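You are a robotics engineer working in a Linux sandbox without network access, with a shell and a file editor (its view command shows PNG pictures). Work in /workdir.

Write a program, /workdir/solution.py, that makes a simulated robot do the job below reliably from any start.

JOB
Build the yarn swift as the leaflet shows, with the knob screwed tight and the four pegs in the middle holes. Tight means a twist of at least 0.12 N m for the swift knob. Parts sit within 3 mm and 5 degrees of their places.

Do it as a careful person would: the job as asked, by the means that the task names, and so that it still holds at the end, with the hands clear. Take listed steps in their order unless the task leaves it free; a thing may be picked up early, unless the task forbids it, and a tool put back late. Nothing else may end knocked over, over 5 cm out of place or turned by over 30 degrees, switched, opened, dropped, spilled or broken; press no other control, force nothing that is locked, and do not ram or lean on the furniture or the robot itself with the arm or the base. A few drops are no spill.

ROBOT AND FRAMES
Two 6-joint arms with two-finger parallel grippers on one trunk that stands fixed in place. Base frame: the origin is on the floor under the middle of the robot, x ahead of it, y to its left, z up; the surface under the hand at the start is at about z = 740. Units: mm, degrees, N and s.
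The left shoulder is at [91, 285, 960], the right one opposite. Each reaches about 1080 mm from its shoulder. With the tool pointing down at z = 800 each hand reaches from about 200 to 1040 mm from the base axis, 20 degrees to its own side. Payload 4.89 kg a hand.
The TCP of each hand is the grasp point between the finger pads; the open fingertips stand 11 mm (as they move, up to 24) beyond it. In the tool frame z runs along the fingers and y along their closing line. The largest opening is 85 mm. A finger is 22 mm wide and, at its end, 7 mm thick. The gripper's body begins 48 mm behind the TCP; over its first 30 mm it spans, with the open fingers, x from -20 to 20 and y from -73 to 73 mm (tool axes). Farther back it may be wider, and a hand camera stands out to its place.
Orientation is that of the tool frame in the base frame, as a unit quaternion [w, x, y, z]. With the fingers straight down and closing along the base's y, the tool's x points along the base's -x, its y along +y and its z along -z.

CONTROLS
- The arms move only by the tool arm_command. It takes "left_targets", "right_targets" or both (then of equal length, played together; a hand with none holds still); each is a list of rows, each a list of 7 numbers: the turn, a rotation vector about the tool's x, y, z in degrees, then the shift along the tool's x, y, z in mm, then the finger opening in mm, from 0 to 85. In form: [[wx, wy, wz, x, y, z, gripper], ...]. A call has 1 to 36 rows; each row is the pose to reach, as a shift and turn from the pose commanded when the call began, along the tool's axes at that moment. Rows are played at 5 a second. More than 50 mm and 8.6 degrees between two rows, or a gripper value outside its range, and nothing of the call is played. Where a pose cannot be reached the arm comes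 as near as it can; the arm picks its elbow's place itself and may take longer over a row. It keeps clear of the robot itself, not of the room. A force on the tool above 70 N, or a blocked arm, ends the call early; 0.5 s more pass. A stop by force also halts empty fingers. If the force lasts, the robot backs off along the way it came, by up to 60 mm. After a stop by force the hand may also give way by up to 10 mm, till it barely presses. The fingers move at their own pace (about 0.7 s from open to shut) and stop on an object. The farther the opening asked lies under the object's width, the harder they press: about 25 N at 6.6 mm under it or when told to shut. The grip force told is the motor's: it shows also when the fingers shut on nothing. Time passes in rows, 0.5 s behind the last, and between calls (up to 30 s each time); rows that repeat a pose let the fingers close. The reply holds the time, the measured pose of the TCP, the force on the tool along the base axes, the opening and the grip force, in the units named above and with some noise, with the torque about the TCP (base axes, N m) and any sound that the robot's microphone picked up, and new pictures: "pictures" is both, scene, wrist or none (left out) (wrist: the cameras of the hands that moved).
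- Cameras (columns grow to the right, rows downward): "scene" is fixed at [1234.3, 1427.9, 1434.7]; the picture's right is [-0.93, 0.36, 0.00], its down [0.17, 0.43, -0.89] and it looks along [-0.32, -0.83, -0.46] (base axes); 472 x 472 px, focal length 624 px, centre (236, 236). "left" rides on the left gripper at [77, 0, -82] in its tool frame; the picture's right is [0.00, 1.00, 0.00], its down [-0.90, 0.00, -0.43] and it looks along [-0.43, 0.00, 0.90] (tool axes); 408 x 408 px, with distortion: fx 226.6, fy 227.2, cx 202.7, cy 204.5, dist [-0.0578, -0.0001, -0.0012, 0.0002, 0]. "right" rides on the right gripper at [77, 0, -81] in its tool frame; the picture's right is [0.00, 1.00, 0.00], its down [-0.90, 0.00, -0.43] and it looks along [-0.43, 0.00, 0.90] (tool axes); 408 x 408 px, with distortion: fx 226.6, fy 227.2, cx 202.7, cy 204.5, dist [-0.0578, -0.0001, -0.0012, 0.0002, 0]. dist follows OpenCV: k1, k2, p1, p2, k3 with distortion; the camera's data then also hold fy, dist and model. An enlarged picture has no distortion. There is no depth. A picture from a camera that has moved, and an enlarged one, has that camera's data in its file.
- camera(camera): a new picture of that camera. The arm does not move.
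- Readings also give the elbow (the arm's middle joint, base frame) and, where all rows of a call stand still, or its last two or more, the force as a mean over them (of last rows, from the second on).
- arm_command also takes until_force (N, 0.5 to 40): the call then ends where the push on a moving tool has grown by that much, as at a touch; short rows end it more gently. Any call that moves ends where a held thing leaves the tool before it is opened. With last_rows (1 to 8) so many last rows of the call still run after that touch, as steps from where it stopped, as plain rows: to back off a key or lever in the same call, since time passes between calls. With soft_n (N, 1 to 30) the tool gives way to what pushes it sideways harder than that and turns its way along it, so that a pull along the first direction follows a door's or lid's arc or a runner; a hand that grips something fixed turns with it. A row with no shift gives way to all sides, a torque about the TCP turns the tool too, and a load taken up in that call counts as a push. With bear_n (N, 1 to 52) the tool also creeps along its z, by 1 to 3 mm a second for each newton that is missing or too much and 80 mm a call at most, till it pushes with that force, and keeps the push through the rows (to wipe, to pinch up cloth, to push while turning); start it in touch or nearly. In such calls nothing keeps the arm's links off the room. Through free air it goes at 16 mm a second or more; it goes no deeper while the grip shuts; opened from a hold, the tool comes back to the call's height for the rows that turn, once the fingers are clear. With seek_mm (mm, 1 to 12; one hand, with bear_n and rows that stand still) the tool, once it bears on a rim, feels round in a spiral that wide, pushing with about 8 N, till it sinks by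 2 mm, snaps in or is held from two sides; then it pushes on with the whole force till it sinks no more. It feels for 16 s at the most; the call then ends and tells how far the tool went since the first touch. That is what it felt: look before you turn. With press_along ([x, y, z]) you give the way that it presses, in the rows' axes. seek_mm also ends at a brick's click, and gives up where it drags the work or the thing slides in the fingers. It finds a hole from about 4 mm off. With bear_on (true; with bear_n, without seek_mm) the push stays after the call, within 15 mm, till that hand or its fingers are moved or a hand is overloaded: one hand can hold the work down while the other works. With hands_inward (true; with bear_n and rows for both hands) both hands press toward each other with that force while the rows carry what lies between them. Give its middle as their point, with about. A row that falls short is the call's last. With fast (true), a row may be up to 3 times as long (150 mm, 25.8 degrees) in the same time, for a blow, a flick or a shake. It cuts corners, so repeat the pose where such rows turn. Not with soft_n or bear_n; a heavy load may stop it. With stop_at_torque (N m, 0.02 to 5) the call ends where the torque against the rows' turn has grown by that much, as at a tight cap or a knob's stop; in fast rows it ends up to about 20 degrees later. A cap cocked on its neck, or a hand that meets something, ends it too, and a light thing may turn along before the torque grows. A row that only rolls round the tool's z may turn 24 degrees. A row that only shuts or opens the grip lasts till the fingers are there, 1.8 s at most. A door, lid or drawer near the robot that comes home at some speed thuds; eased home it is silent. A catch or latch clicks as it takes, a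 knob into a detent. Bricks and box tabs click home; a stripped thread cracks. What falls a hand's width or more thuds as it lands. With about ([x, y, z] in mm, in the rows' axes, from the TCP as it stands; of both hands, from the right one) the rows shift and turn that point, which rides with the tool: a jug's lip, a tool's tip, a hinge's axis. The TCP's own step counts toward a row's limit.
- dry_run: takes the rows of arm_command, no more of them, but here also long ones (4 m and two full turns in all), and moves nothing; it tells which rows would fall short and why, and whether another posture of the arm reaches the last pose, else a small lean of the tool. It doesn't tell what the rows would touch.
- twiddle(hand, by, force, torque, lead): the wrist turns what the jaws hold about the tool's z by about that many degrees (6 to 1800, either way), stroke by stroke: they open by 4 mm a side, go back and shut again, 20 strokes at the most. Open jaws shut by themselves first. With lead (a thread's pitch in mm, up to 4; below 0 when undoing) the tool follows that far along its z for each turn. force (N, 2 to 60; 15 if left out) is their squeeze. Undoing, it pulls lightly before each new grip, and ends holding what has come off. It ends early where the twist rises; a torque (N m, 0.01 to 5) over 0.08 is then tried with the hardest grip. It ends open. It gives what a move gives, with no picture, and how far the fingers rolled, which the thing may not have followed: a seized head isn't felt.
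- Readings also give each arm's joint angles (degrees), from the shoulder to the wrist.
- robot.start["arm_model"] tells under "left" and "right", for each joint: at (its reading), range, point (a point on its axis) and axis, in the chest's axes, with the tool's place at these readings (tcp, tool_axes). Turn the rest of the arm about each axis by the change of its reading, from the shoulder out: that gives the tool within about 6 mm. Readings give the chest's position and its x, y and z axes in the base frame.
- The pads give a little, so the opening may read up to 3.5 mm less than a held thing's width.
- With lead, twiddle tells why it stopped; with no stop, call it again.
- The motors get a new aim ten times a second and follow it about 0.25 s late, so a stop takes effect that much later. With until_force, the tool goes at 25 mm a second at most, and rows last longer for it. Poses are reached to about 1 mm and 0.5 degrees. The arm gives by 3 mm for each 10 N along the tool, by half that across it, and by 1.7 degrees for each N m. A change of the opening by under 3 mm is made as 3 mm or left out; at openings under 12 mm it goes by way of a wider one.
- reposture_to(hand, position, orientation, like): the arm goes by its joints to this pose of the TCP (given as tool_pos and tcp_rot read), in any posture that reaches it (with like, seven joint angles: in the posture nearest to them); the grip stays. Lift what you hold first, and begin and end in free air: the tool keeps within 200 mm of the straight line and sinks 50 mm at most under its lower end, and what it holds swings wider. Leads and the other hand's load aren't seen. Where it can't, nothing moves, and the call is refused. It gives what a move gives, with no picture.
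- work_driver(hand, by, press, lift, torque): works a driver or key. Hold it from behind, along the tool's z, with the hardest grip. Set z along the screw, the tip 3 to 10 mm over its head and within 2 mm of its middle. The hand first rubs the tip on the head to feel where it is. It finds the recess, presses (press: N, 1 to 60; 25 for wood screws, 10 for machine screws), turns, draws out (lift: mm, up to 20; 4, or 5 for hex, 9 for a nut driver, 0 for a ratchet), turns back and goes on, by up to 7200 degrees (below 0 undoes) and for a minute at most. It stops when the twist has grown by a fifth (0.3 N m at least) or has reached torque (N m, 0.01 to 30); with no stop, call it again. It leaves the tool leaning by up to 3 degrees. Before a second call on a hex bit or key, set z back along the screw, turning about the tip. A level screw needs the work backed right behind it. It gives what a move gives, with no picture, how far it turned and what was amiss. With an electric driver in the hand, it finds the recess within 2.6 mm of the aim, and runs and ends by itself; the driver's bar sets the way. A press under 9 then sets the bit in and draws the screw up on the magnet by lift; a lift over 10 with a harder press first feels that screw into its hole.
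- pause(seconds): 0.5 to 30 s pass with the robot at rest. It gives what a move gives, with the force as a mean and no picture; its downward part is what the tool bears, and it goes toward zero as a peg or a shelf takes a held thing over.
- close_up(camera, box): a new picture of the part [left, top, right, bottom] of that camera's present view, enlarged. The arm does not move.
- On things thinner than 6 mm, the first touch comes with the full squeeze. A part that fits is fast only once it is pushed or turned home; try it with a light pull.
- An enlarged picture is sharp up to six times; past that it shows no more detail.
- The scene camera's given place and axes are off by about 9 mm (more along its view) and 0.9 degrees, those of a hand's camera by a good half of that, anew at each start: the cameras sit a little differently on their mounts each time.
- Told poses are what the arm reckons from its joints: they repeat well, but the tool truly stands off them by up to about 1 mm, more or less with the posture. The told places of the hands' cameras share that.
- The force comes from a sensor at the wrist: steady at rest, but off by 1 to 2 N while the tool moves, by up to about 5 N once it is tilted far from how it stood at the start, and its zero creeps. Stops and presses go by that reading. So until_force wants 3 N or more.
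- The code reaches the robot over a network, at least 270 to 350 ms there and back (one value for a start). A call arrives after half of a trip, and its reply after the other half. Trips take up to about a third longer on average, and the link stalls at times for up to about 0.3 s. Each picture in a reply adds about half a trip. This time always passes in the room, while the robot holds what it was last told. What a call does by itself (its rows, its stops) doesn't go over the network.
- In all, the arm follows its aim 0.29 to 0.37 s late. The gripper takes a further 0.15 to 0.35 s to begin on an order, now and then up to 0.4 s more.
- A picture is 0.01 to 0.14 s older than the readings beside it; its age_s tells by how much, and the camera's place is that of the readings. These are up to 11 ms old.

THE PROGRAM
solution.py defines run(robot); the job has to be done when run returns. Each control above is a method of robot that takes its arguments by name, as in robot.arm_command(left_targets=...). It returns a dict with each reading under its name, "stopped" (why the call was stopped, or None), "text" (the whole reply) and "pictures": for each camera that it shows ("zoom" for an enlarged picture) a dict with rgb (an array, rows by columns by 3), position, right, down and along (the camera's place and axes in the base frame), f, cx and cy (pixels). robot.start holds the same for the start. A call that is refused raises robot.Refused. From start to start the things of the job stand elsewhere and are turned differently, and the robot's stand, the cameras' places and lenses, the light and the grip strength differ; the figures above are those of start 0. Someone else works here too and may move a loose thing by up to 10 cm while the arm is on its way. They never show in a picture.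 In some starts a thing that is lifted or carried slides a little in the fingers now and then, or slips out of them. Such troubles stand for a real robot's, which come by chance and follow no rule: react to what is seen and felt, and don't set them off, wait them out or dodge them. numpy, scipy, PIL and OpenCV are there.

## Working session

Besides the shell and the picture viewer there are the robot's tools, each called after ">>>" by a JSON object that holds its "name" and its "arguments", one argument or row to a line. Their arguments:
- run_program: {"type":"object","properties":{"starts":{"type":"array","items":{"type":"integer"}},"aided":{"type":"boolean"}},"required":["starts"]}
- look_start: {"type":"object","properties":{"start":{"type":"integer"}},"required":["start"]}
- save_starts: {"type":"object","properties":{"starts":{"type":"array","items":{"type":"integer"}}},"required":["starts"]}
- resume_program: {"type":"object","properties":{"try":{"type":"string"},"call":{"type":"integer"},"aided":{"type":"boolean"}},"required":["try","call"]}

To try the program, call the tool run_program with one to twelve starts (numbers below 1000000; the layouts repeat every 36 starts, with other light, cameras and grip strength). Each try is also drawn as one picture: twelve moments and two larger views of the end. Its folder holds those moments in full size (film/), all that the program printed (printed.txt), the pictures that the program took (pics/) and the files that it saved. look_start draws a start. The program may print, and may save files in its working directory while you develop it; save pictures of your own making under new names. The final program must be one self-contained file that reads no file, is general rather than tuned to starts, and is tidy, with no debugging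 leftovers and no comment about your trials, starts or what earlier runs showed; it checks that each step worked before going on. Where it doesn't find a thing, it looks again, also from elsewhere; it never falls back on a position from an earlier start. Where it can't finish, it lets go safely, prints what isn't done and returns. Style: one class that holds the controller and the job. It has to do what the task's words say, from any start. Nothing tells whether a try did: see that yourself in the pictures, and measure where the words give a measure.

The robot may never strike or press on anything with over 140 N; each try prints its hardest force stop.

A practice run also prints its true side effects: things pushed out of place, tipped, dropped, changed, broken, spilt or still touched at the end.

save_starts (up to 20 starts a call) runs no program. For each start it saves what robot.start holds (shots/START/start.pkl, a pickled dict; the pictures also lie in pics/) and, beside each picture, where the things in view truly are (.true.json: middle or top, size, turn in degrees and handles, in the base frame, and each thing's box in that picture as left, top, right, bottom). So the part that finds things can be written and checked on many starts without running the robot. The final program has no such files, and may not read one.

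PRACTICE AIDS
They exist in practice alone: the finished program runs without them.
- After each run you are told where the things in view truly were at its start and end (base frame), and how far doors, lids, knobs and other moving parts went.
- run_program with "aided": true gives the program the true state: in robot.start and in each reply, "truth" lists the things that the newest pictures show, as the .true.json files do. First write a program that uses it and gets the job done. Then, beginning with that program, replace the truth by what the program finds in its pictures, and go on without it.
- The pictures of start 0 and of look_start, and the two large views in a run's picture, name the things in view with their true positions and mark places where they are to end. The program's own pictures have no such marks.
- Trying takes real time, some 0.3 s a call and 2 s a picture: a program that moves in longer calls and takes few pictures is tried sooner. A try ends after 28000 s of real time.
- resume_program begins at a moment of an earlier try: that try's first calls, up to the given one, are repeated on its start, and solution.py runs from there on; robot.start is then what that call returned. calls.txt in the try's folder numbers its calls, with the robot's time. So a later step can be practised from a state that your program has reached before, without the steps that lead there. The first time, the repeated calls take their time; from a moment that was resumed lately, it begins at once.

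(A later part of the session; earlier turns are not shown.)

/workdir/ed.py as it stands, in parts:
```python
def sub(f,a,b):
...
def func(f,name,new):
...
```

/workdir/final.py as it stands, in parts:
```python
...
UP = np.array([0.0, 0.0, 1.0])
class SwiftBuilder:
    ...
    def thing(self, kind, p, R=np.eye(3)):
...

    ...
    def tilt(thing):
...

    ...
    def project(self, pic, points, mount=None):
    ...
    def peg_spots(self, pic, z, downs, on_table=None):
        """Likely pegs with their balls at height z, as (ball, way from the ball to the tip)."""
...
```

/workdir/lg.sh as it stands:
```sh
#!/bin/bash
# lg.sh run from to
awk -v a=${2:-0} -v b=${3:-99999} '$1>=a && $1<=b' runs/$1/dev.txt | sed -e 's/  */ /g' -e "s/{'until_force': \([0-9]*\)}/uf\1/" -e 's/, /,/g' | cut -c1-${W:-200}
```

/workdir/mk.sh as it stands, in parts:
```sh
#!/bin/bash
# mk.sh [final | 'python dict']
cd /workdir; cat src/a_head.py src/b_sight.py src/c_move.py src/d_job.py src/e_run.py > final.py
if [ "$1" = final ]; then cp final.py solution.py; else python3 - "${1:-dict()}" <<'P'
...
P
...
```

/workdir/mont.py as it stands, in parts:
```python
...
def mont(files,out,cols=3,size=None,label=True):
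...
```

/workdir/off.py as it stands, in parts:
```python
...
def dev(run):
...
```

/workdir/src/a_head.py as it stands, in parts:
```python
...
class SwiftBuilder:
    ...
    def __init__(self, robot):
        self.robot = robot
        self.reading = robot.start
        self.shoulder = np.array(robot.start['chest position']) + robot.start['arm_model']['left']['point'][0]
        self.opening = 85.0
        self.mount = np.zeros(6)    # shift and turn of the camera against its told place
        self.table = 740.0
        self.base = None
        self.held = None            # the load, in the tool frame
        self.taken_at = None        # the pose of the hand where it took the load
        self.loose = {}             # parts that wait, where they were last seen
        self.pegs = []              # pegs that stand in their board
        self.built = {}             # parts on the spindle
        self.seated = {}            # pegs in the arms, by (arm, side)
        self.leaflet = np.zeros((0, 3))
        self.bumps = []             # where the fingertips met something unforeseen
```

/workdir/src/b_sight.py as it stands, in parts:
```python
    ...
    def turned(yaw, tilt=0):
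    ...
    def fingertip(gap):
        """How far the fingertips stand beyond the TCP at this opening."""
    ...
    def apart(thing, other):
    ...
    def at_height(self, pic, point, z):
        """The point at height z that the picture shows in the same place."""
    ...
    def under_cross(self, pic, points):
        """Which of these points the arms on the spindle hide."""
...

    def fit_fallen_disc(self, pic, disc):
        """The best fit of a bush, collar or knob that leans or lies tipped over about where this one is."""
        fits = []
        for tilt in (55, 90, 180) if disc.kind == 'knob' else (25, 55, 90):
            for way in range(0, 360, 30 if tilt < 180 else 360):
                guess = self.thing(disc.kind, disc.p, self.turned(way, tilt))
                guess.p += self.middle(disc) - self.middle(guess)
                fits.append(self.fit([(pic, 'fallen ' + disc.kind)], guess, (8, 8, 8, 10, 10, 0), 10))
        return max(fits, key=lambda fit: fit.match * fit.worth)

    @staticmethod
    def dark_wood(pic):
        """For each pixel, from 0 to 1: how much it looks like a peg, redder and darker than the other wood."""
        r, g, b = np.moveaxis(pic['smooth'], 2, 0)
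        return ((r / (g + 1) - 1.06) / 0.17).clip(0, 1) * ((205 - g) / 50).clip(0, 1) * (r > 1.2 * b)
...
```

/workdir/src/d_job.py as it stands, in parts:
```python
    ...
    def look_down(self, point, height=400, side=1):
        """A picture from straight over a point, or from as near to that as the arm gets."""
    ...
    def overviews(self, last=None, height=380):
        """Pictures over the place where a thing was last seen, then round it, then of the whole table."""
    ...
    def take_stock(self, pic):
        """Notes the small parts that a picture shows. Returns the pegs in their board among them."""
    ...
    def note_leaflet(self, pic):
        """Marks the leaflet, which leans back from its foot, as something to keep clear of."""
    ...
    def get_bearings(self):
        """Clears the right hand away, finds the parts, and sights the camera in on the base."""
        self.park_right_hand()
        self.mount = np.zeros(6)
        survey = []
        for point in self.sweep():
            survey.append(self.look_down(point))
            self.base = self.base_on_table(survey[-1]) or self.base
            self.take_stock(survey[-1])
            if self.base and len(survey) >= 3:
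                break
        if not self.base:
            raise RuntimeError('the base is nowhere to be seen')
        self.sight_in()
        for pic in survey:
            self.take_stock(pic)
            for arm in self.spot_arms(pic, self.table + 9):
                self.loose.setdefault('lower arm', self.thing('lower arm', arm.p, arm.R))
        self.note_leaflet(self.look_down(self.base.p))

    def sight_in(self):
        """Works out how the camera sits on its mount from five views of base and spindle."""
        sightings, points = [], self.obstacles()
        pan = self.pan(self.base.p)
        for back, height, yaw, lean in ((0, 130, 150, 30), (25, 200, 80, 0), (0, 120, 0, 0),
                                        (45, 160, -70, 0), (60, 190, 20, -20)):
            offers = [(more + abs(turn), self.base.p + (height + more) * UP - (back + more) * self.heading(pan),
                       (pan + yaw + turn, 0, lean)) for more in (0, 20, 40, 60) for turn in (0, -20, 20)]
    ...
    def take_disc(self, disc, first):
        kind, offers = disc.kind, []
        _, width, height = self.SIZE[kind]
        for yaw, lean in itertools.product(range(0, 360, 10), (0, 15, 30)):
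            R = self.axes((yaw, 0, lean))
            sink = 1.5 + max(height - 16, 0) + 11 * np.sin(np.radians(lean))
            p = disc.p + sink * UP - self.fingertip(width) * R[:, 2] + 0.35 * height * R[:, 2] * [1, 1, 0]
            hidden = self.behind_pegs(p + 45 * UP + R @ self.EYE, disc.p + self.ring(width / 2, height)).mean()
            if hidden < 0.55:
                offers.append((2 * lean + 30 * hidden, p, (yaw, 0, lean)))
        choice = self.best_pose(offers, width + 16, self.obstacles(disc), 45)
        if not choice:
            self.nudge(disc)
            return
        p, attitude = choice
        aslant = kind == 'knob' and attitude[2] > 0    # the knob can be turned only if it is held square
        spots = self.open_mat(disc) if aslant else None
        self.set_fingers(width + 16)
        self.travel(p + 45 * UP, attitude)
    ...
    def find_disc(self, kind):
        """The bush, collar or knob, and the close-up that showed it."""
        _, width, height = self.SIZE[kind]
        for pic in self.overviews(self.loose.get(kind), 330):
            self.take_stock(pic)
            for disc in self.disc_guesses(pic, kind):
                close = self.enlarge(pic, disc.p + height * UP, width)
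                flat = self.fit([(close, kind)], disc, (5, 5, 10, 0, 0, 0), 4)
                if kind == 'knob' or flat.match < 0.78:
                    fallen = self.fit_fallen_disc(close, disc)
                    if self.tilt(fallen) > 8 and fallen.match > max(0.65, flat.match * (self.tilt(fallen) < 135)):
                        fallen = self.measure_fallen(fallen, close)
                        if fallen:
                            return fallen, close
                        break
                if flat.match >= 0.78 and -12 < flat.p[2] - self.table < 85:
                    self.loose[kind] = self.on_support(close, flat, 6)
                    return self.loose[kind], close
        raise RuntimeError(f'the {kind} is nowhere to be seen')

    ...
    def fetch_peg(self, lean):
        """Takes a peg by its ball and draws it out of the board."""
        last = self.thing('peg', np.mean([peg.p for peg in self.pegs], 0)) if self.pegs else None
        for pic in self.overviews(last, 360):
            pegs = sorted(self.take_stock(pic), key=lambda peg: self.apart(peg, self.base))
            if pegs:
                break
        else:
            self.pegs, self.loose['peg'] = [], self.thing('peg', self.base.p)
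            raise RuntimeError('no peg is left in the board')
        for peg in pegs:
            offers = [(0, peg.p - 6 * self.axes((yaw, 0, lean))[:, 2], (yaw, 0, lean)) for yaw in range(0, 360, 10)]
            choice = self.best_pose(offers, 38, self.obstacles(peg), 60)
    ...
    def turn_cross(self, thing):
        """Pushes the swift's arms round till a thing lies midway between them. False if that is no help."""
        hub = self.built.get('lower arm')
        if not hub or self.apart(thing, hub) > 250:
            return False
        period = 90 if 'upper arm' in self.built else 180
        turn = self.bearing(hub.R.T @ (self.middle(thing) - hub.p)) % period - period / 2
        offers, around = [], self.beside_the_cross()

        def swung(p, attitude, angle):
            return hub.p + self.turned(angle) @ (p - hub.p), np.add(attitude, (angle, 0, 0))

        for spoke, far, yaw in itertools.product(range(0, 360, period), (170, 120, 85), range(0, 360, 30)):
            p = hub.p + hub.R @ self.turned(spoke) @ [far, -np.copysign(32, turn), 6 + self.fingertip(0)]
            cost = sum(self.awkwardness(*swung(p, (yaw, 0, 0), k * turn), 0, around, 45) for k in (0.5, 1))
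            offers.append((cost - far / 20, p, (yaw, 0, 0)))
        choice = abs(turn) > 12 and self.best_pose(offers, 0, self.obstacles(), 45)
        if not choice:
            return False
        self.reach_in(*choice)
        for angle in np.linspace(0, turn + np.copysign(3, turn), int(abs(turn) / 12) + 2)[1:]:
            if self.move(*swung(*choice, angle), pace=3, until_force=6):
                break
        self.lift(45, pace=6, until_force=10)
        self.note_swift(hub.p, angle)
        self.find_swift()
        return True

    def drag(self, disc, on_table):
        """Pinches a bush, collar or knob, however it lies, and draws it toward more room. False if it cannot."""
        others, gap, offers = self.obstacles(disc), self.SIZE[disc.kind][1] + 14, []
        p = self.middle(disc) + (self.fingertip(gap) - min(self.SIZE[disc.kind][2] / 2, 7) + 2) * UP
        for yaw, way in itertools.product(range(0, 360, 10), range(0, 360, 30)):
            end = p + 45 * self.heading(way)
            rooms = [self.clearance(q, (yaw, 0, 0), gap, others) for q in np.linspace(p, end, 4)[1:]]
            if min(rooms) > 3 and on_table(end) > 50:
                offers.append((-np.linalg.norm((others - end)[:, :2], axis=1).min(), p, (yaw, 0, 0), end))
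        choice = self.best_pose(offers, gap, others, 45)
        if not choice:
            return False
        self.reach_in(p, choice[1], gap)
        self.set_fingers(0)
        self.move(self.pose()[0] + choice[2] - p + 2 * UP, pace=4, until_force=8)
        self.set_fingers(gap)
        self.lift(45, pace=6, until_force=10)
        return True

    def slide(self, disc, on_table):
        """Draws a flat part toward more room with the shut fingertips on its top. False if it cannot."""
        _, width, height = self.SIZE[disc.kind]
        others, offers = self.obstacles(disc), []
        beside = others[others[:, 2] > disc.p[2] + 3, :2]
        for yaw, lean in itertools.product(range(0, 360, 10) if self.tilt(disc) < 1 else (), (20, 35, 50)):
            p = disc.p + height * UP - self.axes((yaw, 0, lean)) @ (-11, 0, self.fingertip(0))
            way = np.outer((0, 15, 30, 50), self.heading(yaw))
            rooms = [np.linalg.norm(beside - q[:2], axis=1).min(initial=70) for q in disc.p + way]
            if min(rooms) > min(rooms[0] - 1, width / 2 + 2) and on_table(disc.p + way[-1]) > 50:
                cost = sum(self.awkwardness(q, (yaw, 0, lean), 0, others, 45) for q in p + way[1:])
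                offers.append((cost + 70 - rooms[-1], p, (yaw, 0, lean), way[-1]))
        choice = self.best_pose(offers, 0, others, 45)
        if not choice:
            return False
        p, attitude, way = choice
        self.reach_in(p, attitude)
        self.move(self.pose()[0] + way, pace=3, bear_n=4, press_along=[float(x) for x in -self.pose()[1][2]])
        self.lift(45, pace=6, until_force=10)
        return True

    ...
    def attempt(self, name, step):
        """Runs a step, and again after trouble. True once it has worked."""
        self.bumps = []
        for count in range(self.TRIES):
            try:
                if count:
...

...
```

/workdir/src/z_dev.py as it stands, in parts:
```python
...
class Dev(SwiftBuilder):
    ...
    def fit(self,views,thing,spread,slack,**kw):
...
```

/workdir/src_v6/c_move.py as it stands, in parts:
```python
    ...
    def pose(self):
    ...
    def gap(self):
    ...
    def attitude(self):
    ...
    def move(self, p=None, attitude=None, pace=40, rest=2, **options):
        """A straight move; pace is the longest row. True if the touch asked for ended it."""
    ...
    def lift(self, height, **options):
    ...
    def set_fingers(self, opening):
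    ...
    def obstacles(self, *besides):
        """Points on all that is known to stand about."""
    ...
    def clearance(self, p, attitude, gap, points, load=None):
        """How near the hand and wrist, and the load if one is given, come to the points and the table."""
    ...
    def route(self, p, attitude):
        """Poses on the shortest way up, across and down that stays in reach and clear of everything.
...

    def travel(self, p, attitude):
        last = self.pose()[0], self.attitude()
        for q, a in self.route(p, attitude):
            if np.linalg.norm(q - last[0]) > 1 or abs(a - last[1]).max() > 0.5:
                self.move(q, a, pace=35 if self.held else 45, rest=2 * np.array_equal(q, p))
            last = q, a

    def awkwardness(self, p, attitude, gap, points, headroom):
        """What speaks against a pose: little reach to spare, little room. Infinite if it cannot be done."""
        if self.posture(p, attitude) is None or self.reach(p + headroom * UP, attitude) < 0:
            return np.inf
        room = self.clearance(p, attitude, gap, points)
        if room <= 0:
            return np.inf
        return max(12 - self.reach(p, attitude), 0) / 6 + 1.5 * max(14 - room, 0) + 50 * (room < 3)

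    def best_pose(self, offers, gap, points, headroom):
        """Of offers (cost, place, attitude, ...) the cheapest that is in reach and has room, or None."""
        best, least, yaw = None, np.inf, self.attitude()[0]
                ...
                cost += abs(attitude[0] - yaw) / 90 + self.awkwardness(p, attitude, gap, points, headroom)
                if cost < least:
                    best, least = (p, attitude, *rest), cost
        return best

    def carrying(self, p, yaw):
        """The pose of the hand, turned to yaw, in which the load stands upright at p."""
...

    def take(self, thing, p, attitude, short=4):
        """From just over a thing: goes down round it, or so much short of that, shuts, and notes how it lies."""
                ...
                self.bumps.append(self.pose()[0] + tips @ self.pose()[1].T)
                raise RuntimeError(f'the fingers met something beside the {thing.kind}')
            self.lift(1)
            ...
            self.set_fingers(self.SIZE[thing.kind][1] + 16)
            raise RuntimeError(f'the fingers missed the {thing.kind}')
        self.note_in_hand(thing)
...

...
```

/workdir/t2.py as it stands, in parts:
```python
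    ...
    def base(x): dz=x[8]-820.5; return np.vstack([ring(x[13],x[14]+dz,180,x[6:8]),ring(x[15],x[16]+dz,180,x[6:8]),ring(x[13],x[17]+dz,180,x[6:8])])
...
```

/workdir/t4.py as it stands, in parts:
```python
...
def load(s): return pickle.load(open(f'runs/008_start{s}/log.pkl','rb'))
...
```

```bash
cd /workdir; export OMP_NUM_THREADS=1 OPENBLAS_NUM_THREADS=1; cat > t65.py <<'E'
from off import *
import glob
for r in sorted(glob.glob('runs/04[78]_*')+glob.glob('runs/05[26]_*')):
    try: d=pickle.load(open(r+'/dev.pkl','rb'))
    except Exception: continue
    print(r[5:],''.join(f"{len(s['state']['pegs'])}" for s in d['snaps'] if not s['again']),end=' | ')
b,d=dev('056_start149'); print()
for i in (58,66,74):
    p=d['pics'][i]
    for ball,_ in b.peg_spots(p,b.table+20+b.SHOULDER,[-UP]):
        if abs(ball[1]-175)<8:
            peg=b.fit([(p,'seated peg')],b.thing('peg',ball),(6,6,1,3,3,0),4); print(i,peg.p.round(1),round(peg.match,2),b.tilt(peg).round(1))
ims=[]
for p in d['pics'][:3]:
    ims.append(p['rgb'])
    for ball,_ in b.peg_spots(p,b.table+20+b.SHOULDER,[-UP]):
        peg=b.fit([(p,'seated peg')],b.thing('peg',ball),(6,6,1,.5,.5,0),4)
        print(p['id'],ball.round(),peg.p.round(1),round(peg.match,2),b.project(p,peg.p).round())
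mont(ims,'tmp/m.png',3)
E
python3 t65.py
```

```text
047_start84 04444443210 | 047_start85 04444443210 | 047_start86 05444443210 | 047_start87 05444443210 | 047_start88 02444443210 | 047_start89 04444443210 | 047_start90 02444443210 | 047_start91 02444543210 | 048_start108 0333344 | 048_start109 02333443210 | 048_start110 04444443210 | 048_start111 02444443210 | 048_start112 0444444 | 048_start113 03444443210 | 048_start114 03333442100 | 048_start115 03 | 052_start115 06444443210 | 052_start116 04444443210 | 052_start117 04444443210 | 052_start118 04444443210 | 052_start119 02444443210 | 052_start120 04444443211 | 052_start121 04444443320 | 052_start122 03444443210 | 056_start127 0244444 | 056_start147 0244444 | 056_start149 022224 | 
58 [676.  179.2 865.9] 0.71 4.2
66 [671.8 178.3 866.2] 0.39 2.7
74 [677.2 175.4 866. ] 0.41 2.7
0 [662. 179. 866.] [663.3 179.2 865.9] 0.88 [112.  15.]
0 [597. 116. 866.] [598.  115.3 866.1] 0.93 [187.   4.]
0 [690. 166. 866.] [691.8 165.1 866.2] 0.63 [102.  -6.]
0 [270. 124. 866.] [264.1 119.9 866.4] 0.46 [404. 176.]
0 [387. 221. 866.] [397.6 223.7 866.1] 0.41 [267. 177.]
0 [300. 471. 866.] [298.1 469.5 866.2] 0.19 [207. 388.]
0 [320. 279. 866.] [318.2 276.8 866.2] 0.29 [293. 254.]
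0 [285. 106. 866.] [289.1 107.4 866.2] 0.36 [394. 156.]
1 [664. 176. 866.] [665.2 177.2 866. ] 0.94 [342.  98.]
1 [662. 119. 866.] [662.6 113.3 866.2] 0.7 [379.  68.]
1 [597. 109. 866.] [597.7 112.2 866. ] 1.0 [413. 108.]
1 [662. 144. 866.] [663.2 142.5 866.2] 0.4 [363.  82.]
1 [607. 136. 866.] [603.9 129.9 866.3] 0.69 [401. 113.]
```

View /workdir/tmp/m.png

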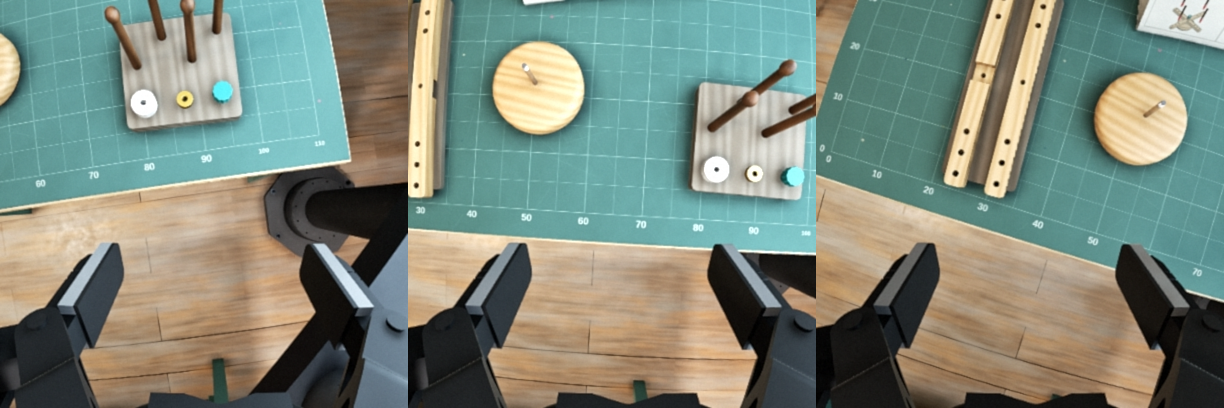

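```bash
cd /workdir; export OMP_NUM_THREADS=1 OPENBLAS_NUM_THREADS=1; grep -n "no longer where\|cannot be made out" src/*.py | cut -c1-140; sed -n '/def measure_fallen/,/def find_fallen_peg/p' src/d_job.py; sed -n '/def side_hold/,/def open_mat/p' src/d_job.py; sed -n '/def line_up/,/def along_arms/p' src/d_job.py
```

```text
src/d_job.py:154:            raise RuntimeError('the base cannot be made out')
src/d_job.py:213:            raise RuntimeError('the spindle cannot be made out')
src/d_job.py:261:            raise RuntimeError(f'the {kind} is no longer where it was')
src/d_job.py:377:            raise RuntimeError(f'the {arm.kind} is no longer where it was')
src/d_job.py:587:        raise RuntimeError('the spindle cannot be made out')
src/d_job.py:611:            raise RuntimeError('the spindle cannot be made out')
src/d_job.py:793:            raise RuntimeError('the peg is no longer where it was')
src/d_job.py:863:            raise RuntimeError(f'the {thing.kind} is no longer where it was')
src/d_job.py:1091:        raise RuntimeError('the peg and its hole cannot be made out')
    def measure_fallen(self, thing, first):
        """A fallen part, seen in a first close-up, measured from another side too; None if the two disagree."""
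        middle, across = self.middle(thing), self.bearing(thing.R[:, 2]) + 90
        asides = [middle + 90 * self.heading(across + turn) for turn in (0, 180)]
        for aside in sorted(asides, key=lambda aside: -np.linalg.norm(aside - first['position'])):
            pic = self.look_down(aside, max(290, middle[2] - self.table + 240))
            second = self.past_pegs(self.enlarge(pic, middle, 95 if thing.kind == 'peg' else 45))
            if thing.kind == 'peg':
                both = self.range_peg([first, second], thing)
            else:
                views = [(pic, 'fallen ' + thing.kind) for pic in (first, second)]
                both = self.fit(views, thing, (15, 15, 15, 8, 8, 0), 15)
            if both.match > 0.62 and both.worth > (200 * self.showing(both) if thing.kind == 'peg' else 60):
                self.loose[thing.kind] = self.pointing(thing.kind, both.p, -both.R[:, 2])
                return self.loose[thing.kind]
        return None

    def find_fallen_peg(self):
    def side_hold(self, thing, station, side, angle, turn=0):
        """The pose of the hand on a fallen part, at a station of its axis and at an angle to that.

        The part sits as deep between the pads as the surface under it allows.
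        """
        width, point = self.SIZE[thing.kind][1], thing.p + station * thing.R[:, 2]
        yaw = self.bearing(-thing.R[:, 2]) + 90 + 90 * side + turn
        attitude = np.array([yaw, 0, side * (self.tilt(thing) - angle)])
        lowest = (thing.p + self.corners(self.box(thing.kind)) @ thing.R.T)[:, 2].min()
        lean = np.radians(attitude[2])
        inset = min(width / 2 - 1, point[2] - lowest - 1, 10) / (abs(np.sin(lean)) + np.cos(lean))
        on_pad = [(inset - 11) * np.sign(round(lean, 1)), 0, self.fingertip(width) - inset]
        return point - self.axes(attitude) @ on_pad, attitude

    def best_side_hold(self, thing, manners, points):
        """The best of manners (cost, station, side, angle); a part on end can be taken from all sides."""
        gap, offers = self.SIZE[thing.kind][1] + 14, []
        turns = [0] if 8 < self.tilt(thing) < 172 else range(0, 360, 20)
        for (cost, *manner), turn in itertools.product(manners, turns):
            p, attitude = self.side_hold(thing, *manner, turn)
            if -46 < attitude[2] < 56 and all(self.clearance(p + k * UP, attitude, gap, points) > 3 for k in (12, 27)):
                offers.append((cost, p, attitude, manner[0]))
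        return self.best_pose(offers, gap, points, 45)

    def take_from_side(self, thing, hold):
        p, attitude, station = hold
        self.set_fingers(self.SIZE[thing.kind][1] + 14)
        self.travel(p + 45 * UP, attitude)
        pic = self.past_pegs(self.look())
        near = self.fit([(pic, 'peg' if thing.kind == 'peg' else 'fallen ' + thing.kind)], thing, (2, 2, 2, 1, 1, 0), 8)
        if near.match < 0.45:
            raise RuntimeError(f'the {thing.kind} is no longer where it was')
        self.take(near, p + near.p - thing.p + station * (near.R - thing.R)[:, 2], attitude)
        self.draw_out()

    def open_mat(self, thing):
    def line_up(self, yaws):
        """Brings the load to just over the spindle's tip; yaws() gives the ways the hand may face."""
        aside = [0, 30, 0] if self.held.kind in self.ARMS else [-25, 0, 0]
        hover = 45 if self.held.kind in self.ARMS else 28
        for _ in range(3):
            tip = self.base.p + self.SPINDLE * UP
            offers = [(cost, *self.carrying(tip - 15 * UP, yaw)) for cost, yaw in yaws()]
            choice = self.best_pose(offers, self.gap(), self.obstacles(self.base), hover + 15)
            if not choice:
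                raise RuntimeError('the hand cannot get over the spindle')
            p, attitude = choice
            self.travel(p + (hover + 15) * UP + self.axes(attitude) @ aside, attitude)
            pic = self.look()
            self.check_load(pic)
            if self.check_spindle(pic):
                yaw = attitude[0]
                if self.held.kind == 'upper arm':
                    across = self.bearing(self.in_hand().R.T @ self.built['lower arm'].R[:, 0])
                    yaw = self.attitude()[0] + across % 180 - 90
                p, attitude = self.carrying(self.base.p + (self.SPINDLE + 3) * UP, yaw)
                self.move(p + 12 * UP, attitude, pace=20, rest=0)
                self.settle(p, attitude)
                return
            self.find_swift()
        raise RuntimeError('the spindle cannot be made out')

    def slide_on(self):
        """Lowers the load down the spindle, feeling for the way where it catches, and lets go."""
        kind = self.held.kind
        seat = self.table + self.SEAT[kind]
        down = [float(x) for x in -self.pose()[1][2]]
        for force, feel in ((4, 0), (8, 0), (8, 3), (8, 2)):
            if feel:
                self.command(np.zeros((8, 6)), bear_n=6, seek_mm=feel, press_along=down)
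            if self.in_hand().p[2] > seat + 2:
                self.lift(seat - 3 - self.in_hand().p[2], pace=2.5, until_force=force)
            if self.in_hand().p[2] < seat + (4 if kind != 'bush' else 10):
                break
        if self.in_hand().p[2] > seat + (12 if kind != 'upper arm' else 7):
            raise RuntimeError(f'the {kind} does not go down the spindle')
        self.note_swift(self.release().p)

    def height_on_spindle(self, kind):
        """From over the spindle: how far the bush, collar or knob stands over its seat; inf if it is not there."""
        _, width, height = self.SIZE[kind]
        self.set_fingers(60)
        pic = self.look()
        if not self.check_spindle(pic):
            raise RuntimeError('the spindle cannot be made out')
        seat = self.thing(kind, self.base.p + self.SEAT[kind] * UP)
        close = self.enlarge(pic, seat.p + height * UP, width / 2 + 12)
        seen = self.fit([(close, kind)], seat, (0.2, 0.2, 8, 0, 0, 0), 8)
        return seen.p[2] - seat.p[2] if seen.match > 0.5 and seen.p[2] > seat.p[2] - 6 else np.inf

    def along_arms(self):
```

```bash
cd /workdir; export OMP_NUM_THREADS=1 OPENBLAS_NUM_THREADS=1; cat > p11.py <<'E'
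from ed import *
sub('a_head.py',"""        self.bumps = []             # where the fingertips met something unforeseen
""","""        self.bumps = []             # where the fingertips met something unforeseen
        self.setbacks = []          # poses of the hand in which the present step has failed
""")
func('c_move.py','travel','''
    def travel(self, p, attitude):
        """Goes to a pose by a clear route. Where it comes down close by something, it feels its way."""
        last = self.pose()[0], self.attitude()
        close = self.clearance(p, attitude, self.gap(), self.obstacles()) < 25
        for q, a in self.route(p, attitude):
            there = np.array_equal(q, p)
            feel = dict(until_force=12) if there and close and q[2] < last[0][2] - 10 else {}
            if np.linalg.norm(q - last[0]) > 1 or abs(a - last[1]).max() > 0.5:
                if self.move(q, a, pace=5 if feel else 35 if self.held else 45, rest=2 * there, **feel):
                    raise self.setback('the hand met something on its way down')
            last = q, a

    def setback(self, words):
        """The error for a failure in the present pose, which later tries will rather not take."""
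        self.setbacks.append((self.pose()[0], self.attitude()))
        return RuntimeError(words)
''')
sub('c_move.py','''                if cost < least:
                    best, least''','''                cost += 20 * sum(np.linalg.norm((p - q)[:2]) < 15 and abs(attitude - a).sum() < 25
                                 for q, a in self.setbacks)
                if cost < least:
                    best, least''')
sub('c_move.py',"raise RuntimeError(f'the fingers met something","raise self.setback(f'the fingers met something")
sub('c_move.py',"raise RuntimeError(f'the fingers missed","raise self.setback(f'the fingers missed")
sub('d_job.py',"raise RuntimeError(f'the {kind} is no longer","raise self.setback(f'the {kind} is no longer")
sub('d_job.py',"raise RuntimeError(f'the {arm.kind} is no longer","raise self.setback(f'the {arm.kind} is no longer")
sub('d_job.py',"raise RuntimeError('the peg is no longer","raise self.setback('the peg is no longer")
sub('d_job.py',"raise RuntimeError(f'the {thing.kind} is no longer","raise self.setback(f'the {thing.kind} is no longer")
sub('d_job.py',"""        self.bumps = []
        for count""","""        self.bumps, self.setbacks = [], []
        for count""")
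sub('d_job.py','''            p = disc.p + sink * UP - self.fingertip(width) * R[:, 2] + 0.35 * height * R[:, 2] * [1, 1, 0]
''','''            p = disc.p + sink * UP - self.fingertip(width) * R[:, 2] + ahead * R[:, 2] * [1, 1, 0]
''')
sub('d_job.py','''        _, width, height = self.SIZE[kind]
        for yaw, lean in itertools.product(range(0, 360, 10), (0, 15, 30)):''','''        _, width, height = self.SIZE[kind]
        ahead = max(21 - height, 7)    # leaning pads hold a thin part only with their low corner
        for yaw, lean in itertools.product(range(0, 360, 10), (0, 15, 30)):''')
sub('d_job.py','''        self.note_leaflet(self.look_down(self.base.p))
''','''        self.note_leaflet(self.look_down(self.base.p))
        for pic in itertools.islice(self.over_pegs(), 4):
            if len(self.take_stock(pic)) == 4:
                break

    def over_pegs(self):
        """Pictures over the pegs in their board, then round them, then of the whole table."""
        return self.overviews(self.thing('peg', np.mean([peg.p for peg in self.pegs], 0)) if self.pegs else None, 360)
''')
sub('d_job.py','''        last = self.thing('peg', np.mean([peg.p for peg in self.pegs], 0)) if self.pegs else None
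        for pic in self.overviews(last, 360):
''','''        for pic in self.over_pegs():
''')
sub('d_job.py','''        """Draws a flat part toward more room with the shut fingertips on its top. False if it cannot."""
        _, width, height = self.SIZE[disc.kind]
''','''        """Draws a flat bush or collar toward more room with the shut fingertips on its top. False if it cannot."""
        if disc.kind == 'knob' or self.tilt(disc) > 1:
            return False
        _, width, height = self.SIZE[disc.kind]
''')
sub('d_job.py',"itertools.product(range(0, 360, 10) if self.tilt(disc) < 1 else (), (20, 35, 50))","itertools.product(range(0, 360, 10), (20, 35, 50))")
sub('d_job.py',"if not hub or self.apart(thing, hub) > 250:","if not hub or self.apart(thing, hub) > 250 or self.apart(thing, hub) < 40 and thing.p[2] > hub.p[2] + 12:")
func('b_sight.py','fit_fallen_disc','''
    def fit_fallen_disc(self, pic, disc):
        """The best fit of a bush, collar or knob that leans or lies tipped over about where this one is."""
        middles, fits = [self.middle(disc)], []
        on_cross = self.at_height(pic, middles[0], self.table + 76)
        if 'lower arm' in self.built and self.under_cross(pic, (on_cross - 30 * UP)[None])[0]:
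            middles.append(on_cross)
        for middle, tilt in itertools.product(middles, (55, 90, 180) if disc.kind == 'knob' else (25, 55, 90)):
            for way in range(0, 360, 30 if tilt < 180 else 360):
                guess = self.thing(disc.kind, disc.p, self.turned(way, tilt))
                guess.p += middle - self.middle(guess)
                fits.append(self.fit([(pic, 'fallen ' + disc.kind)], guess, (8, 8, 8, 10, 10, 0), 10))
        return max(fits, key=lambda fit: fit.match * fit.worth)
''')
E
python3 p11.py; ./mk.sh final; cat > t66.py <<'E'
from off import *
b,d=dev('056_start149'); s=[s for s in d['snaps'] if abs(s['t']-770.6)<1][0]; b.__dict__.update(s['state'])
for i,f in enumerate(d['fits']):
    if f['who']=='find_disc' and f['views'][0][0]>=89 and f['views'][0][0]<125:
        p=d['pics'][f['views'][0][0]]; r=b.fit_fallen_disc(p,f['thing']); print(p['id'],f['thing'].p.round(),'->',b.middle(r).round(1),round(b.tilt(r)),round(r.match,2),round(r.worth))
E
python3 t66.py; python3 t61.py "[19]"
```

```text
2184 final.py
89 [912. 341. 758.] -> [891.9 357.3 821.3] 91 0.74 85
90 [897. 352. 758.] -> [892.3 356.9 819.6] 91 0.73 79
92 [905. 366. 758.] -> [891.9 354.5 817.4] 85 0.86 108
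93 [1139.  132.  758.] -> [1142.4  127.9  763.5] 55 0.5 17
94 [1137.  145.  758.] -> [1131.   157.5  767.4] 62 0.55 25
96 [902. 320. 758.] -> [892.8 356.1 818. ] 93 0.84 110
97 [750. 421. 758.] -> [755.5 412.4 763.2] 92 0.48 3
98 [763. 413. 758.] -> [768.  420.9 759. ] 90 0.72 50
104 [933. 343. 758.] -> [890.5 358.  819.3] 93 0.56 57
106 [890. 365. 758.] -> [891.9 355.7 818.8] 88 0.6 52
107 [938.  88. 758.] -> [932.1  92.8 780.3] 91 0.5 43
108 [1112.  142.  758.] -> [1125.9  141.9  763. ] 55 0.62 61
111 [934. 345. 758.] -> [890.2 357.4 819. ] 91 0.53 48
113 [902. 310. 758.] -> [893.  355.9 818. ] 93 0.86 127
114 [746. 416. 758.] -> [749.7 414.4 762.5] 87 0.45 5
115 [761. 409. 758.] -> [752.7 417.5 761.3] 88 0.45 8
117 [1069.  -56.  760.] -> [1078.3  -60.8  757.7] 17 0.91 151
124 [610. 502. 758.] -> [602.  498.1 756.5] 83 0.53 45
layout 19 [[-68.0, 15.0], [-23.0, 60.0], [24.0, 15.0], [69.0, 60.0]]
 -72  - 0 - 0 - 0  .   .   .   .   .   .   .   .  | - 0 - 0 - 0 - 0 - 0 - 0 - 0  .   .   .   .  |  .   .   .  - 0 - 0 - 0 - 0 - 0 - 0 - 0 - 0
 -56  - 0 - 0 - 0  .   .   .   .   .   .   .   .  | - 0 - 0 - 0 - 0 - 0 - 0 - 0  .   .   .   .  |  .   .   .  - 0 - 0 - 0 - 0 - 0 - 0 - 0 - 0
 -40  a 0 a 0 a 0  .   .   .   .   .   .   .   .  | a 0 a 0 a 0 - 0 - 0 -,0 a 0  .   .   .   .  |  .   .   .  - 0 - 0 - 0 - 0 - 0 - 0 - 0 - 0
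 -24  a,0 a,0 a 0 a 0  .   .   .   .   .   .   .  | a,0 a,0 a,0 a 0 a 0 a,0 a,0 a,0  .   .   .  |  .   .   .  - 0 -,0 -,0 a 1 a 0 -,0 - 0 - 0
  -8   .   .   .  b,0 a,0  .   .   .   .   .   .  |  .   .  a!0 a,0 a,0 b,0  .   .  b 0 a,0 a,0 |  .   .   .   .  a,0 a,0  .   .  b 0 -,0 - 0
   8   .   .   .  XXX XXX  .   .   .   .   .   .  |  .   .   .  XXX XXX  .   .   .   .  a,0 a 0 |  .   .   .   .  -!0  .   .   .   .  a 0 -,0
  24   .   .   .  XXX XXX  .   .   .   .   .   .  |  .   .   .  XXX XXX  .   .   .   .  a!0  .  |  .   .   .   .   .   .   .   .   .  -!1 a 0
  40   .   .   .   .   .   .   .   .   .   .   .  |  .   .   .   .   .  XXX  .   .  XXX  .   .  |  .   .   .   .   .   .   .   .   .   .   . 
  56   .   .   .   .   .   .   .   .   .   .   .  |  .   .   .   .   .   .   .   .   .   .   .  |  .   .   .   .   .   .   .   .   .   .   . 
  72   .   .   .   .   .   .   .   .   .   .   .  |  .   .   .   .   .   .   .   .   .   .   .  |  .   .   .   .   .   .   .   .   .   .   . 
```

```bash
cd /workdir; cat > p12.py <<'E'
from ed import *
sub('d_job.py',"""        if not hub or self.apart(thing, hub) > 250 or self.apart(thing, hub) < 40 and thing.p[2] > hub.p[2] + 12:
            return False
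""","""        if not hub or self.apart(thing, hub) > 250:
            return False
        if thing.kind in self.DISCS and self.middle(thing)[2] > hub.p[2] + 18:    # it would ride along
            return False
""")
E
python3 p12.py; ./mk.sh "dict(resume=('056_start149', 607.9), last=5)"
```

```text
snap 4 True 607.9 ['294 607.9 s arm_command\n'] 294
2186 final.py
```

>>> {"name": "resume_program", "arguments": {
  "try": "056_start149",
  "call": 294
}}

```text
start 149: the program ran to its end; ended at 1179 s after 249 calls; force stops 1, the hardest at 102 N; side effects: none; picture: runs/057_start149/film.png
truly, at the start (base frame, mm): swift base middle [909.0, 347.0, 780.0], turned -142.0 degrees; nylon bush middle [613.0, 223.0, 767.0], turned -137.0 degrees; swift arm middle [1095.0, 545.0, 758.0], turned -43.0 degrees; swift arm middle [1049.0, 495.0, 758.0], turned -43.0 degrees; brass collar middle [565.0, 178.0, 764.0], turned -137.0 degrees; swift peg middle [666.0, 177.0, 810.0], turned -137.0 degrees; swift peg middle [663.0, 113.0, 810.0], turned -137.0 degrees; swift peg middle [599.0, 114.0, 810.0], turned -137.0 degrees; swift peg middle [596.0, 50.0, 810.0], turned -137.0 degrees; swift knob middle [521.0, 137.0, 771.0], turned -137.0 degrees; swift peg board middle [605.0, 141.0, 750.0], turned -137.0 degrees
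truly, at the end (base frame, mm): swift base middle [901.0, 355.0, 780.0], turned -138.0 degrees; nylon bush middle [901.0, 355.0, 779.0], turned -146.0 degrees; swift arm middle [901.0, 355.0, 795.0], turned -23.0 degrees; swift arm middle [901.0, 355.0, 795.0], turned 67.0 degrees; brass collar middle [886.0, 362.0, 817.0], turned -31.0 degrees; swift peg middle [677.0, 169.0, 810.0], turned -129.0 degrees; swift peg middle [670.0, 105.0, 810.0], turned -141.0 degrees; swift peg middle [605.0, 111.0, 810.0], turned -141.0 degrees; swift peg middle [598.0, 47.0, 810.0], turned -141.0 degrees; swift knob middle [529.0, 139.0, 771.0], turned -141.0 degrees; swift peg board middle [614.0, 137.0, 750.0], turned -141.0 degrees
collar on the spindle: the fingers missed the collar
collar on the spindle: the fingers missed the collar
collar on the spindle: the fingers missed the collar
collar on the spindle: the fingers missed the collar
collar on the spindle: the fingers missed the collar
collar on the spindle: the fingers missed the collar
collar on the spindle: the fingers missed the collar
collar on the spindle: the fingers missed the collar
not done: collar on the spindle; knob screwed tight; peg 1 in a middle hole; peg 2 in a middle hole; peg 3 in a middle hole; peg 4 in a middle hole
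```

```bash
cd /workdir; W=170 ./lg.sh 057_start149 607 760 | grep -v "fit_built\|check_spindle\|travel<look_down\|set_fingers<look" | sed "s/\['stops so far.*//" | head -50
```

```text
 607.9 ===== collar on the spindle
 616.3 cmd travel<go_over_spindle<fit_disc [907.2,347.5,880.2] [155. -0. 0.] g 85.3 F [0.3,-0.2,0.4] 
 618.6 cmd set_fingers<height_on_spindle<fit_disc [907.1,347.6,880.4] [155. -0. 0.] g 60.3 F [0.3,-0.1,0.1] 
 618.6 fit#5 height_on_spindle [(3,'collar')] m0.25 n0 [908.1 347.6 809.9] d [-0.1 -0. 5.2] [0. 0. 0.]
 625.1 fit#15 find_disc [(5,'collar')] m0.14 n0 [908.4 340.9 757.3] d [-4.5 1.1 -1. ] [0. 0. 0.]
 633.6 fit#88 measure_fallen [(5,'fallen collar'),(7,'fallen collar')] m0.71 n2 [890.6 352.3 820.4] d [-0.2 1.4 -0.3] [-0.5 -1.3 0. ]
 644.0 cmd set_fingers<take_from_side<right_disc [731.0,291.6,1034.0] [129. 0. 25.] g 40.3 F [0.6,1.1,-0.1] 
 649.0 cmd travel<take_from_side<right_disc [890.2,349.6,881.0] [ 57. -0. -37.] g 40.3 F [2.1,-0.1,-1.1] 
 649.0 fit#89 take_from_side [(10,'fallen collar')] m0.72 n1 [895.1 358.5 816.7] d [-3.3 -0.3 1.2] [-0.6 -0.4 -0. ]
 651.1 cmd settle<take<take [889.1,349.7,881.4] [ 56. -0. -37.] g 40.3 F [2.3,-0.4,-1.7] 
 652.7 cmd settle<take<take [888.3,348.6,880.1] [ 57. 0. -37.] g 40.3 F [2.4,-0.1,-1.2] 
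 656.3 cmd take<take<take_from_side [889.2,348.7,833.4] [ 56. -0. -37.] g 40.8 F [4.0,-2.3,-0.2] uf5 
 662.7 cmd set_fingers<take<take [889.8,347.3,833.7] [ 56. -0. -37.] g 32.5 F [7.2,-4.5,0.0] 
 665.1 cmd set_fingers<take<take [889.9,347.2,833.7] [ 56. -0. -37.] g 42.1 F [2.4,-0.2,-1.9] 
 665.1 !!!!! RuntimeError('the fingers missed the collar')
 668.7 cmd draw_back<build<run [888.7,348.9,870.2] [ 57. -0. -37.] g 42.1 F [2.2,-0.3,-1.8] uf10 
 679.8 cmd travel<go_over_spindle<fit_disc [905.2,349.5,880.5] [157. -0. 0.] g 85.3 F [0.2,-0.2,0.4] 
 681.7 cmd set_fingers<height_on_spindle<fit_disc [905.1,349.6,880.4] [157. -0. 0.] g 60.3 F [0.2,-0.1,0.0] 
 681.7 fit#95 height_on_spindle [(14,'collar')] m0.25 n0 [906.2 350.1 810. ] d [-0.1 0. 5.2] [0. 0. 0.]
 688.4 fit#107 find_disc [(16,'collar')] m0.25 n0 [909.2 340.4 750.4] d [-0.6 -2.1 -7.9] [0. 0. 0.]
 697.0 fit#180 measure_fallen [(16,'fallen collar'),(18,'fallen collar')] m0.72 n2 [893.1 360.7 816.3] d [-2.2 -0.5 0.1] [ 0.3 1.1 -0. ]
 707.2 cmd set_fingers<take_from_side<right_disc [729.6,293.7,1033.4] [129. -0. 25.] g 40.8 F [1.2,0.9,-0.6] 
 708.6 cmd travel<take_from_side<right_disc [680.7,302.4,1033.6] [129. -0. 25.] g 40.8 F [1.1,0.4,-0.1] 
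 713.8 cmd travel<take_from_side<right_disc [770.7,331.7,940.8] [-18. -0. 38.] g 40.8 F [-1.1,-3.2,2.6] 
 717.9 cmd travel<take_from_side<right_disc [835.2,353.4,875.4] [-122. -0. 48.] g 40.8 F [2.6,-0.3,-1.7] 
 719.7 cmd travel<take_from_side<right_disc [885.6,348.5,874.8] [-123. 0. 48.] g 40.8 F [2.8,-0.5,-1.8] 
 719.7 fit#181 take_from_side [(21,'fallen collar')] m0.55 n0 [893.5 360.7 816.3] d [-0. -0.4 -0.2] [-0.1 -0.2 -0. ]
 721.8 cmd settle<take<take [885.5,348.5,875.0] [-123. 0. 48.] g 40.8 F [2.6,-0.6,-1.8] 
 723.4 cmd settle<take<take [885.5,348.5,875.0] [-123. -0. 48.] g 40.8 F [2.3,-0.5,-1.7] 
 726.7 cmd take<take<take_from_side [886.3,348.5,830.7] [-122. 0. 48.] g 40.8 F [2.9,-0.4,-1.4] uf5 
 733.1 cmd set_fingers<take<take [887.9,346.8,831.6] [-122. 0. 48.] g 32.5 F [9.1,-4.5,-1.4] 
 735.5 cmd set_fingers<take<take [888.0,346.8,831.6] [-123. 0. 48.] g 42.1 F [2.8,-0.4,-2.3] 
 735.5 !!!!! RuntimeError('the fingers missed the collar')
 739.1 cmd draw_back<build<run [886.1,348.7,869.9] [-123. 0. 48.] g 42.1 F [2.6,-0.2,-2.0] uf10 
 758.4 cmd travel<go_over_spindle<fit_disc [903.7,350.3,880.9] [157. 0. 0.] g 84.8 F [0.3,0.0,-0.2] 
```

```bash
cd /workdir; cat > p13.py <<'E'
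from ed import *
sub('c_move.py','''    def carrying(self''','''    def best_hold(self, offers, width, gap, points):
        """The best of offers for taking a thing of this width, with nothing else between the pads."""
        free = [offer for offer in offers if self.clearance(*offer[1:3], width, points) > 0]
        return self.best_pose(free, gap, points, 45)

    def carrying(self''')
sub('d_job.py',"self.best_pose(offers, width + 16, self.obstacles(disc), 45)","self.best_hold(offers, width, width + 16, self.obstacles(disc))")
sub('d_job.py',"return self.best_pose(offers, gap, points, 45)","return self.best_hold(offers, gap - 14, gap, points)")
sub('d_job.py',"choice = self.best_pose(offers, gap, others, 45)","choice = self.best_hold(offers, gap - 14, gap, others)")
sub('d_job.py',"""pace=4, until_force=8)
        self.set_fingers(gap)
""","""pace=4, until_force=8)
        self.lift(self.table - disc.p[2] - 15, pace=3, until_force=4)
        self.set_fingers(gap)
""")
E
python3 p13.py; ./mk.sh "dict(resume=('056_start149', 607.9), last=5)"
```

```text
snap 4 True 607.9 ['294 607.9 s arm_command\n'] 294
2192 final.py
```

>>> {"name": "resume_program", "arguments": {
  "try": "056_start149",
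  "call": 294
}}

```text
start 149: the program ran to its end; ended at 1007 s after 138 calls; force stops 0; side effects: none; picture: runs/058_start149/film.png
truly, at the start (base frame, mm): swift base middle [909.0, 347.0, 780.0], turned -142.0 degrees; nylon bush middle [613.0, 223.0, 767.0], turned -137.0 degrees; swift arm middle [1095.0, 545.0, 758.0], turned -43.0 degrees; swift arm middle [1049.0, 495.0, 758.0], turned -43.0 degrees; brass collar middle [565.0, 178.0, 764.0], turned -137.0 degrees; swift peg middle [666.0, 177.0, 810.0], turned -137.0 degrees; swift peg middle [663.0, 113.0, 810.0], turned -137.0 degrees; swift peg middle [599.0, 114.0, 810.0], turned -137.0 degrees; swift peg middle [596.0, 50.0, 810.0], turned -137.0 degrees; swift knob middle [521.0, 137.0, 771.0], turned -137.0 degrees; swift peg board middle [605.0, 141.0, 750.0], turned -137.0 degrees
truly, at the end (base frame, mm): swift base middle [908.0, 347.0, 780.0], turned -145.0 degrees; nylon bush middle [909.0, 347.0, 779.0], turned -153.0 degrees; swift arm middle [908.0, 346.0, 795.0], turned -50.0 degrees; swift arm middle [908.0, 346.0, 795.0], turned 41.0 degrees; brass collar middle [908.0, 347.0, 808.0], turned -14.0 degrees; swift peg middle [677.0, 169.0, 810.0], turned -129.0 degrees; swift peg middle [670.0, 105.0, 810.0], turned -141.0 degrees; swift peg middle [605.0, 111.0, 810.0], turned -141.0 degrees; swift peg middle [598.0, 47.0, 810.0], turned -141.0 degrees; swift knob middle [908.0, 347.0, 825.0], turned 111.0 degrees; swift peg board middle [614.0, 137.0, 750.0], turned -141.0 degrees
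collar on the spindle: the collar has left the fingers
The swift is built.
```

```bash
cd /workdir; ./mk.sh "dict(plant={'bush':[(-23,15),(-26,10),(-22,20),(-35,-6)],'collar':[(-28,22),(-18,20),(-25,12),(-48,-8),(48,-6),(0,-5)]}, last=4, seed=1)"
```

```text
2192 final.py
```

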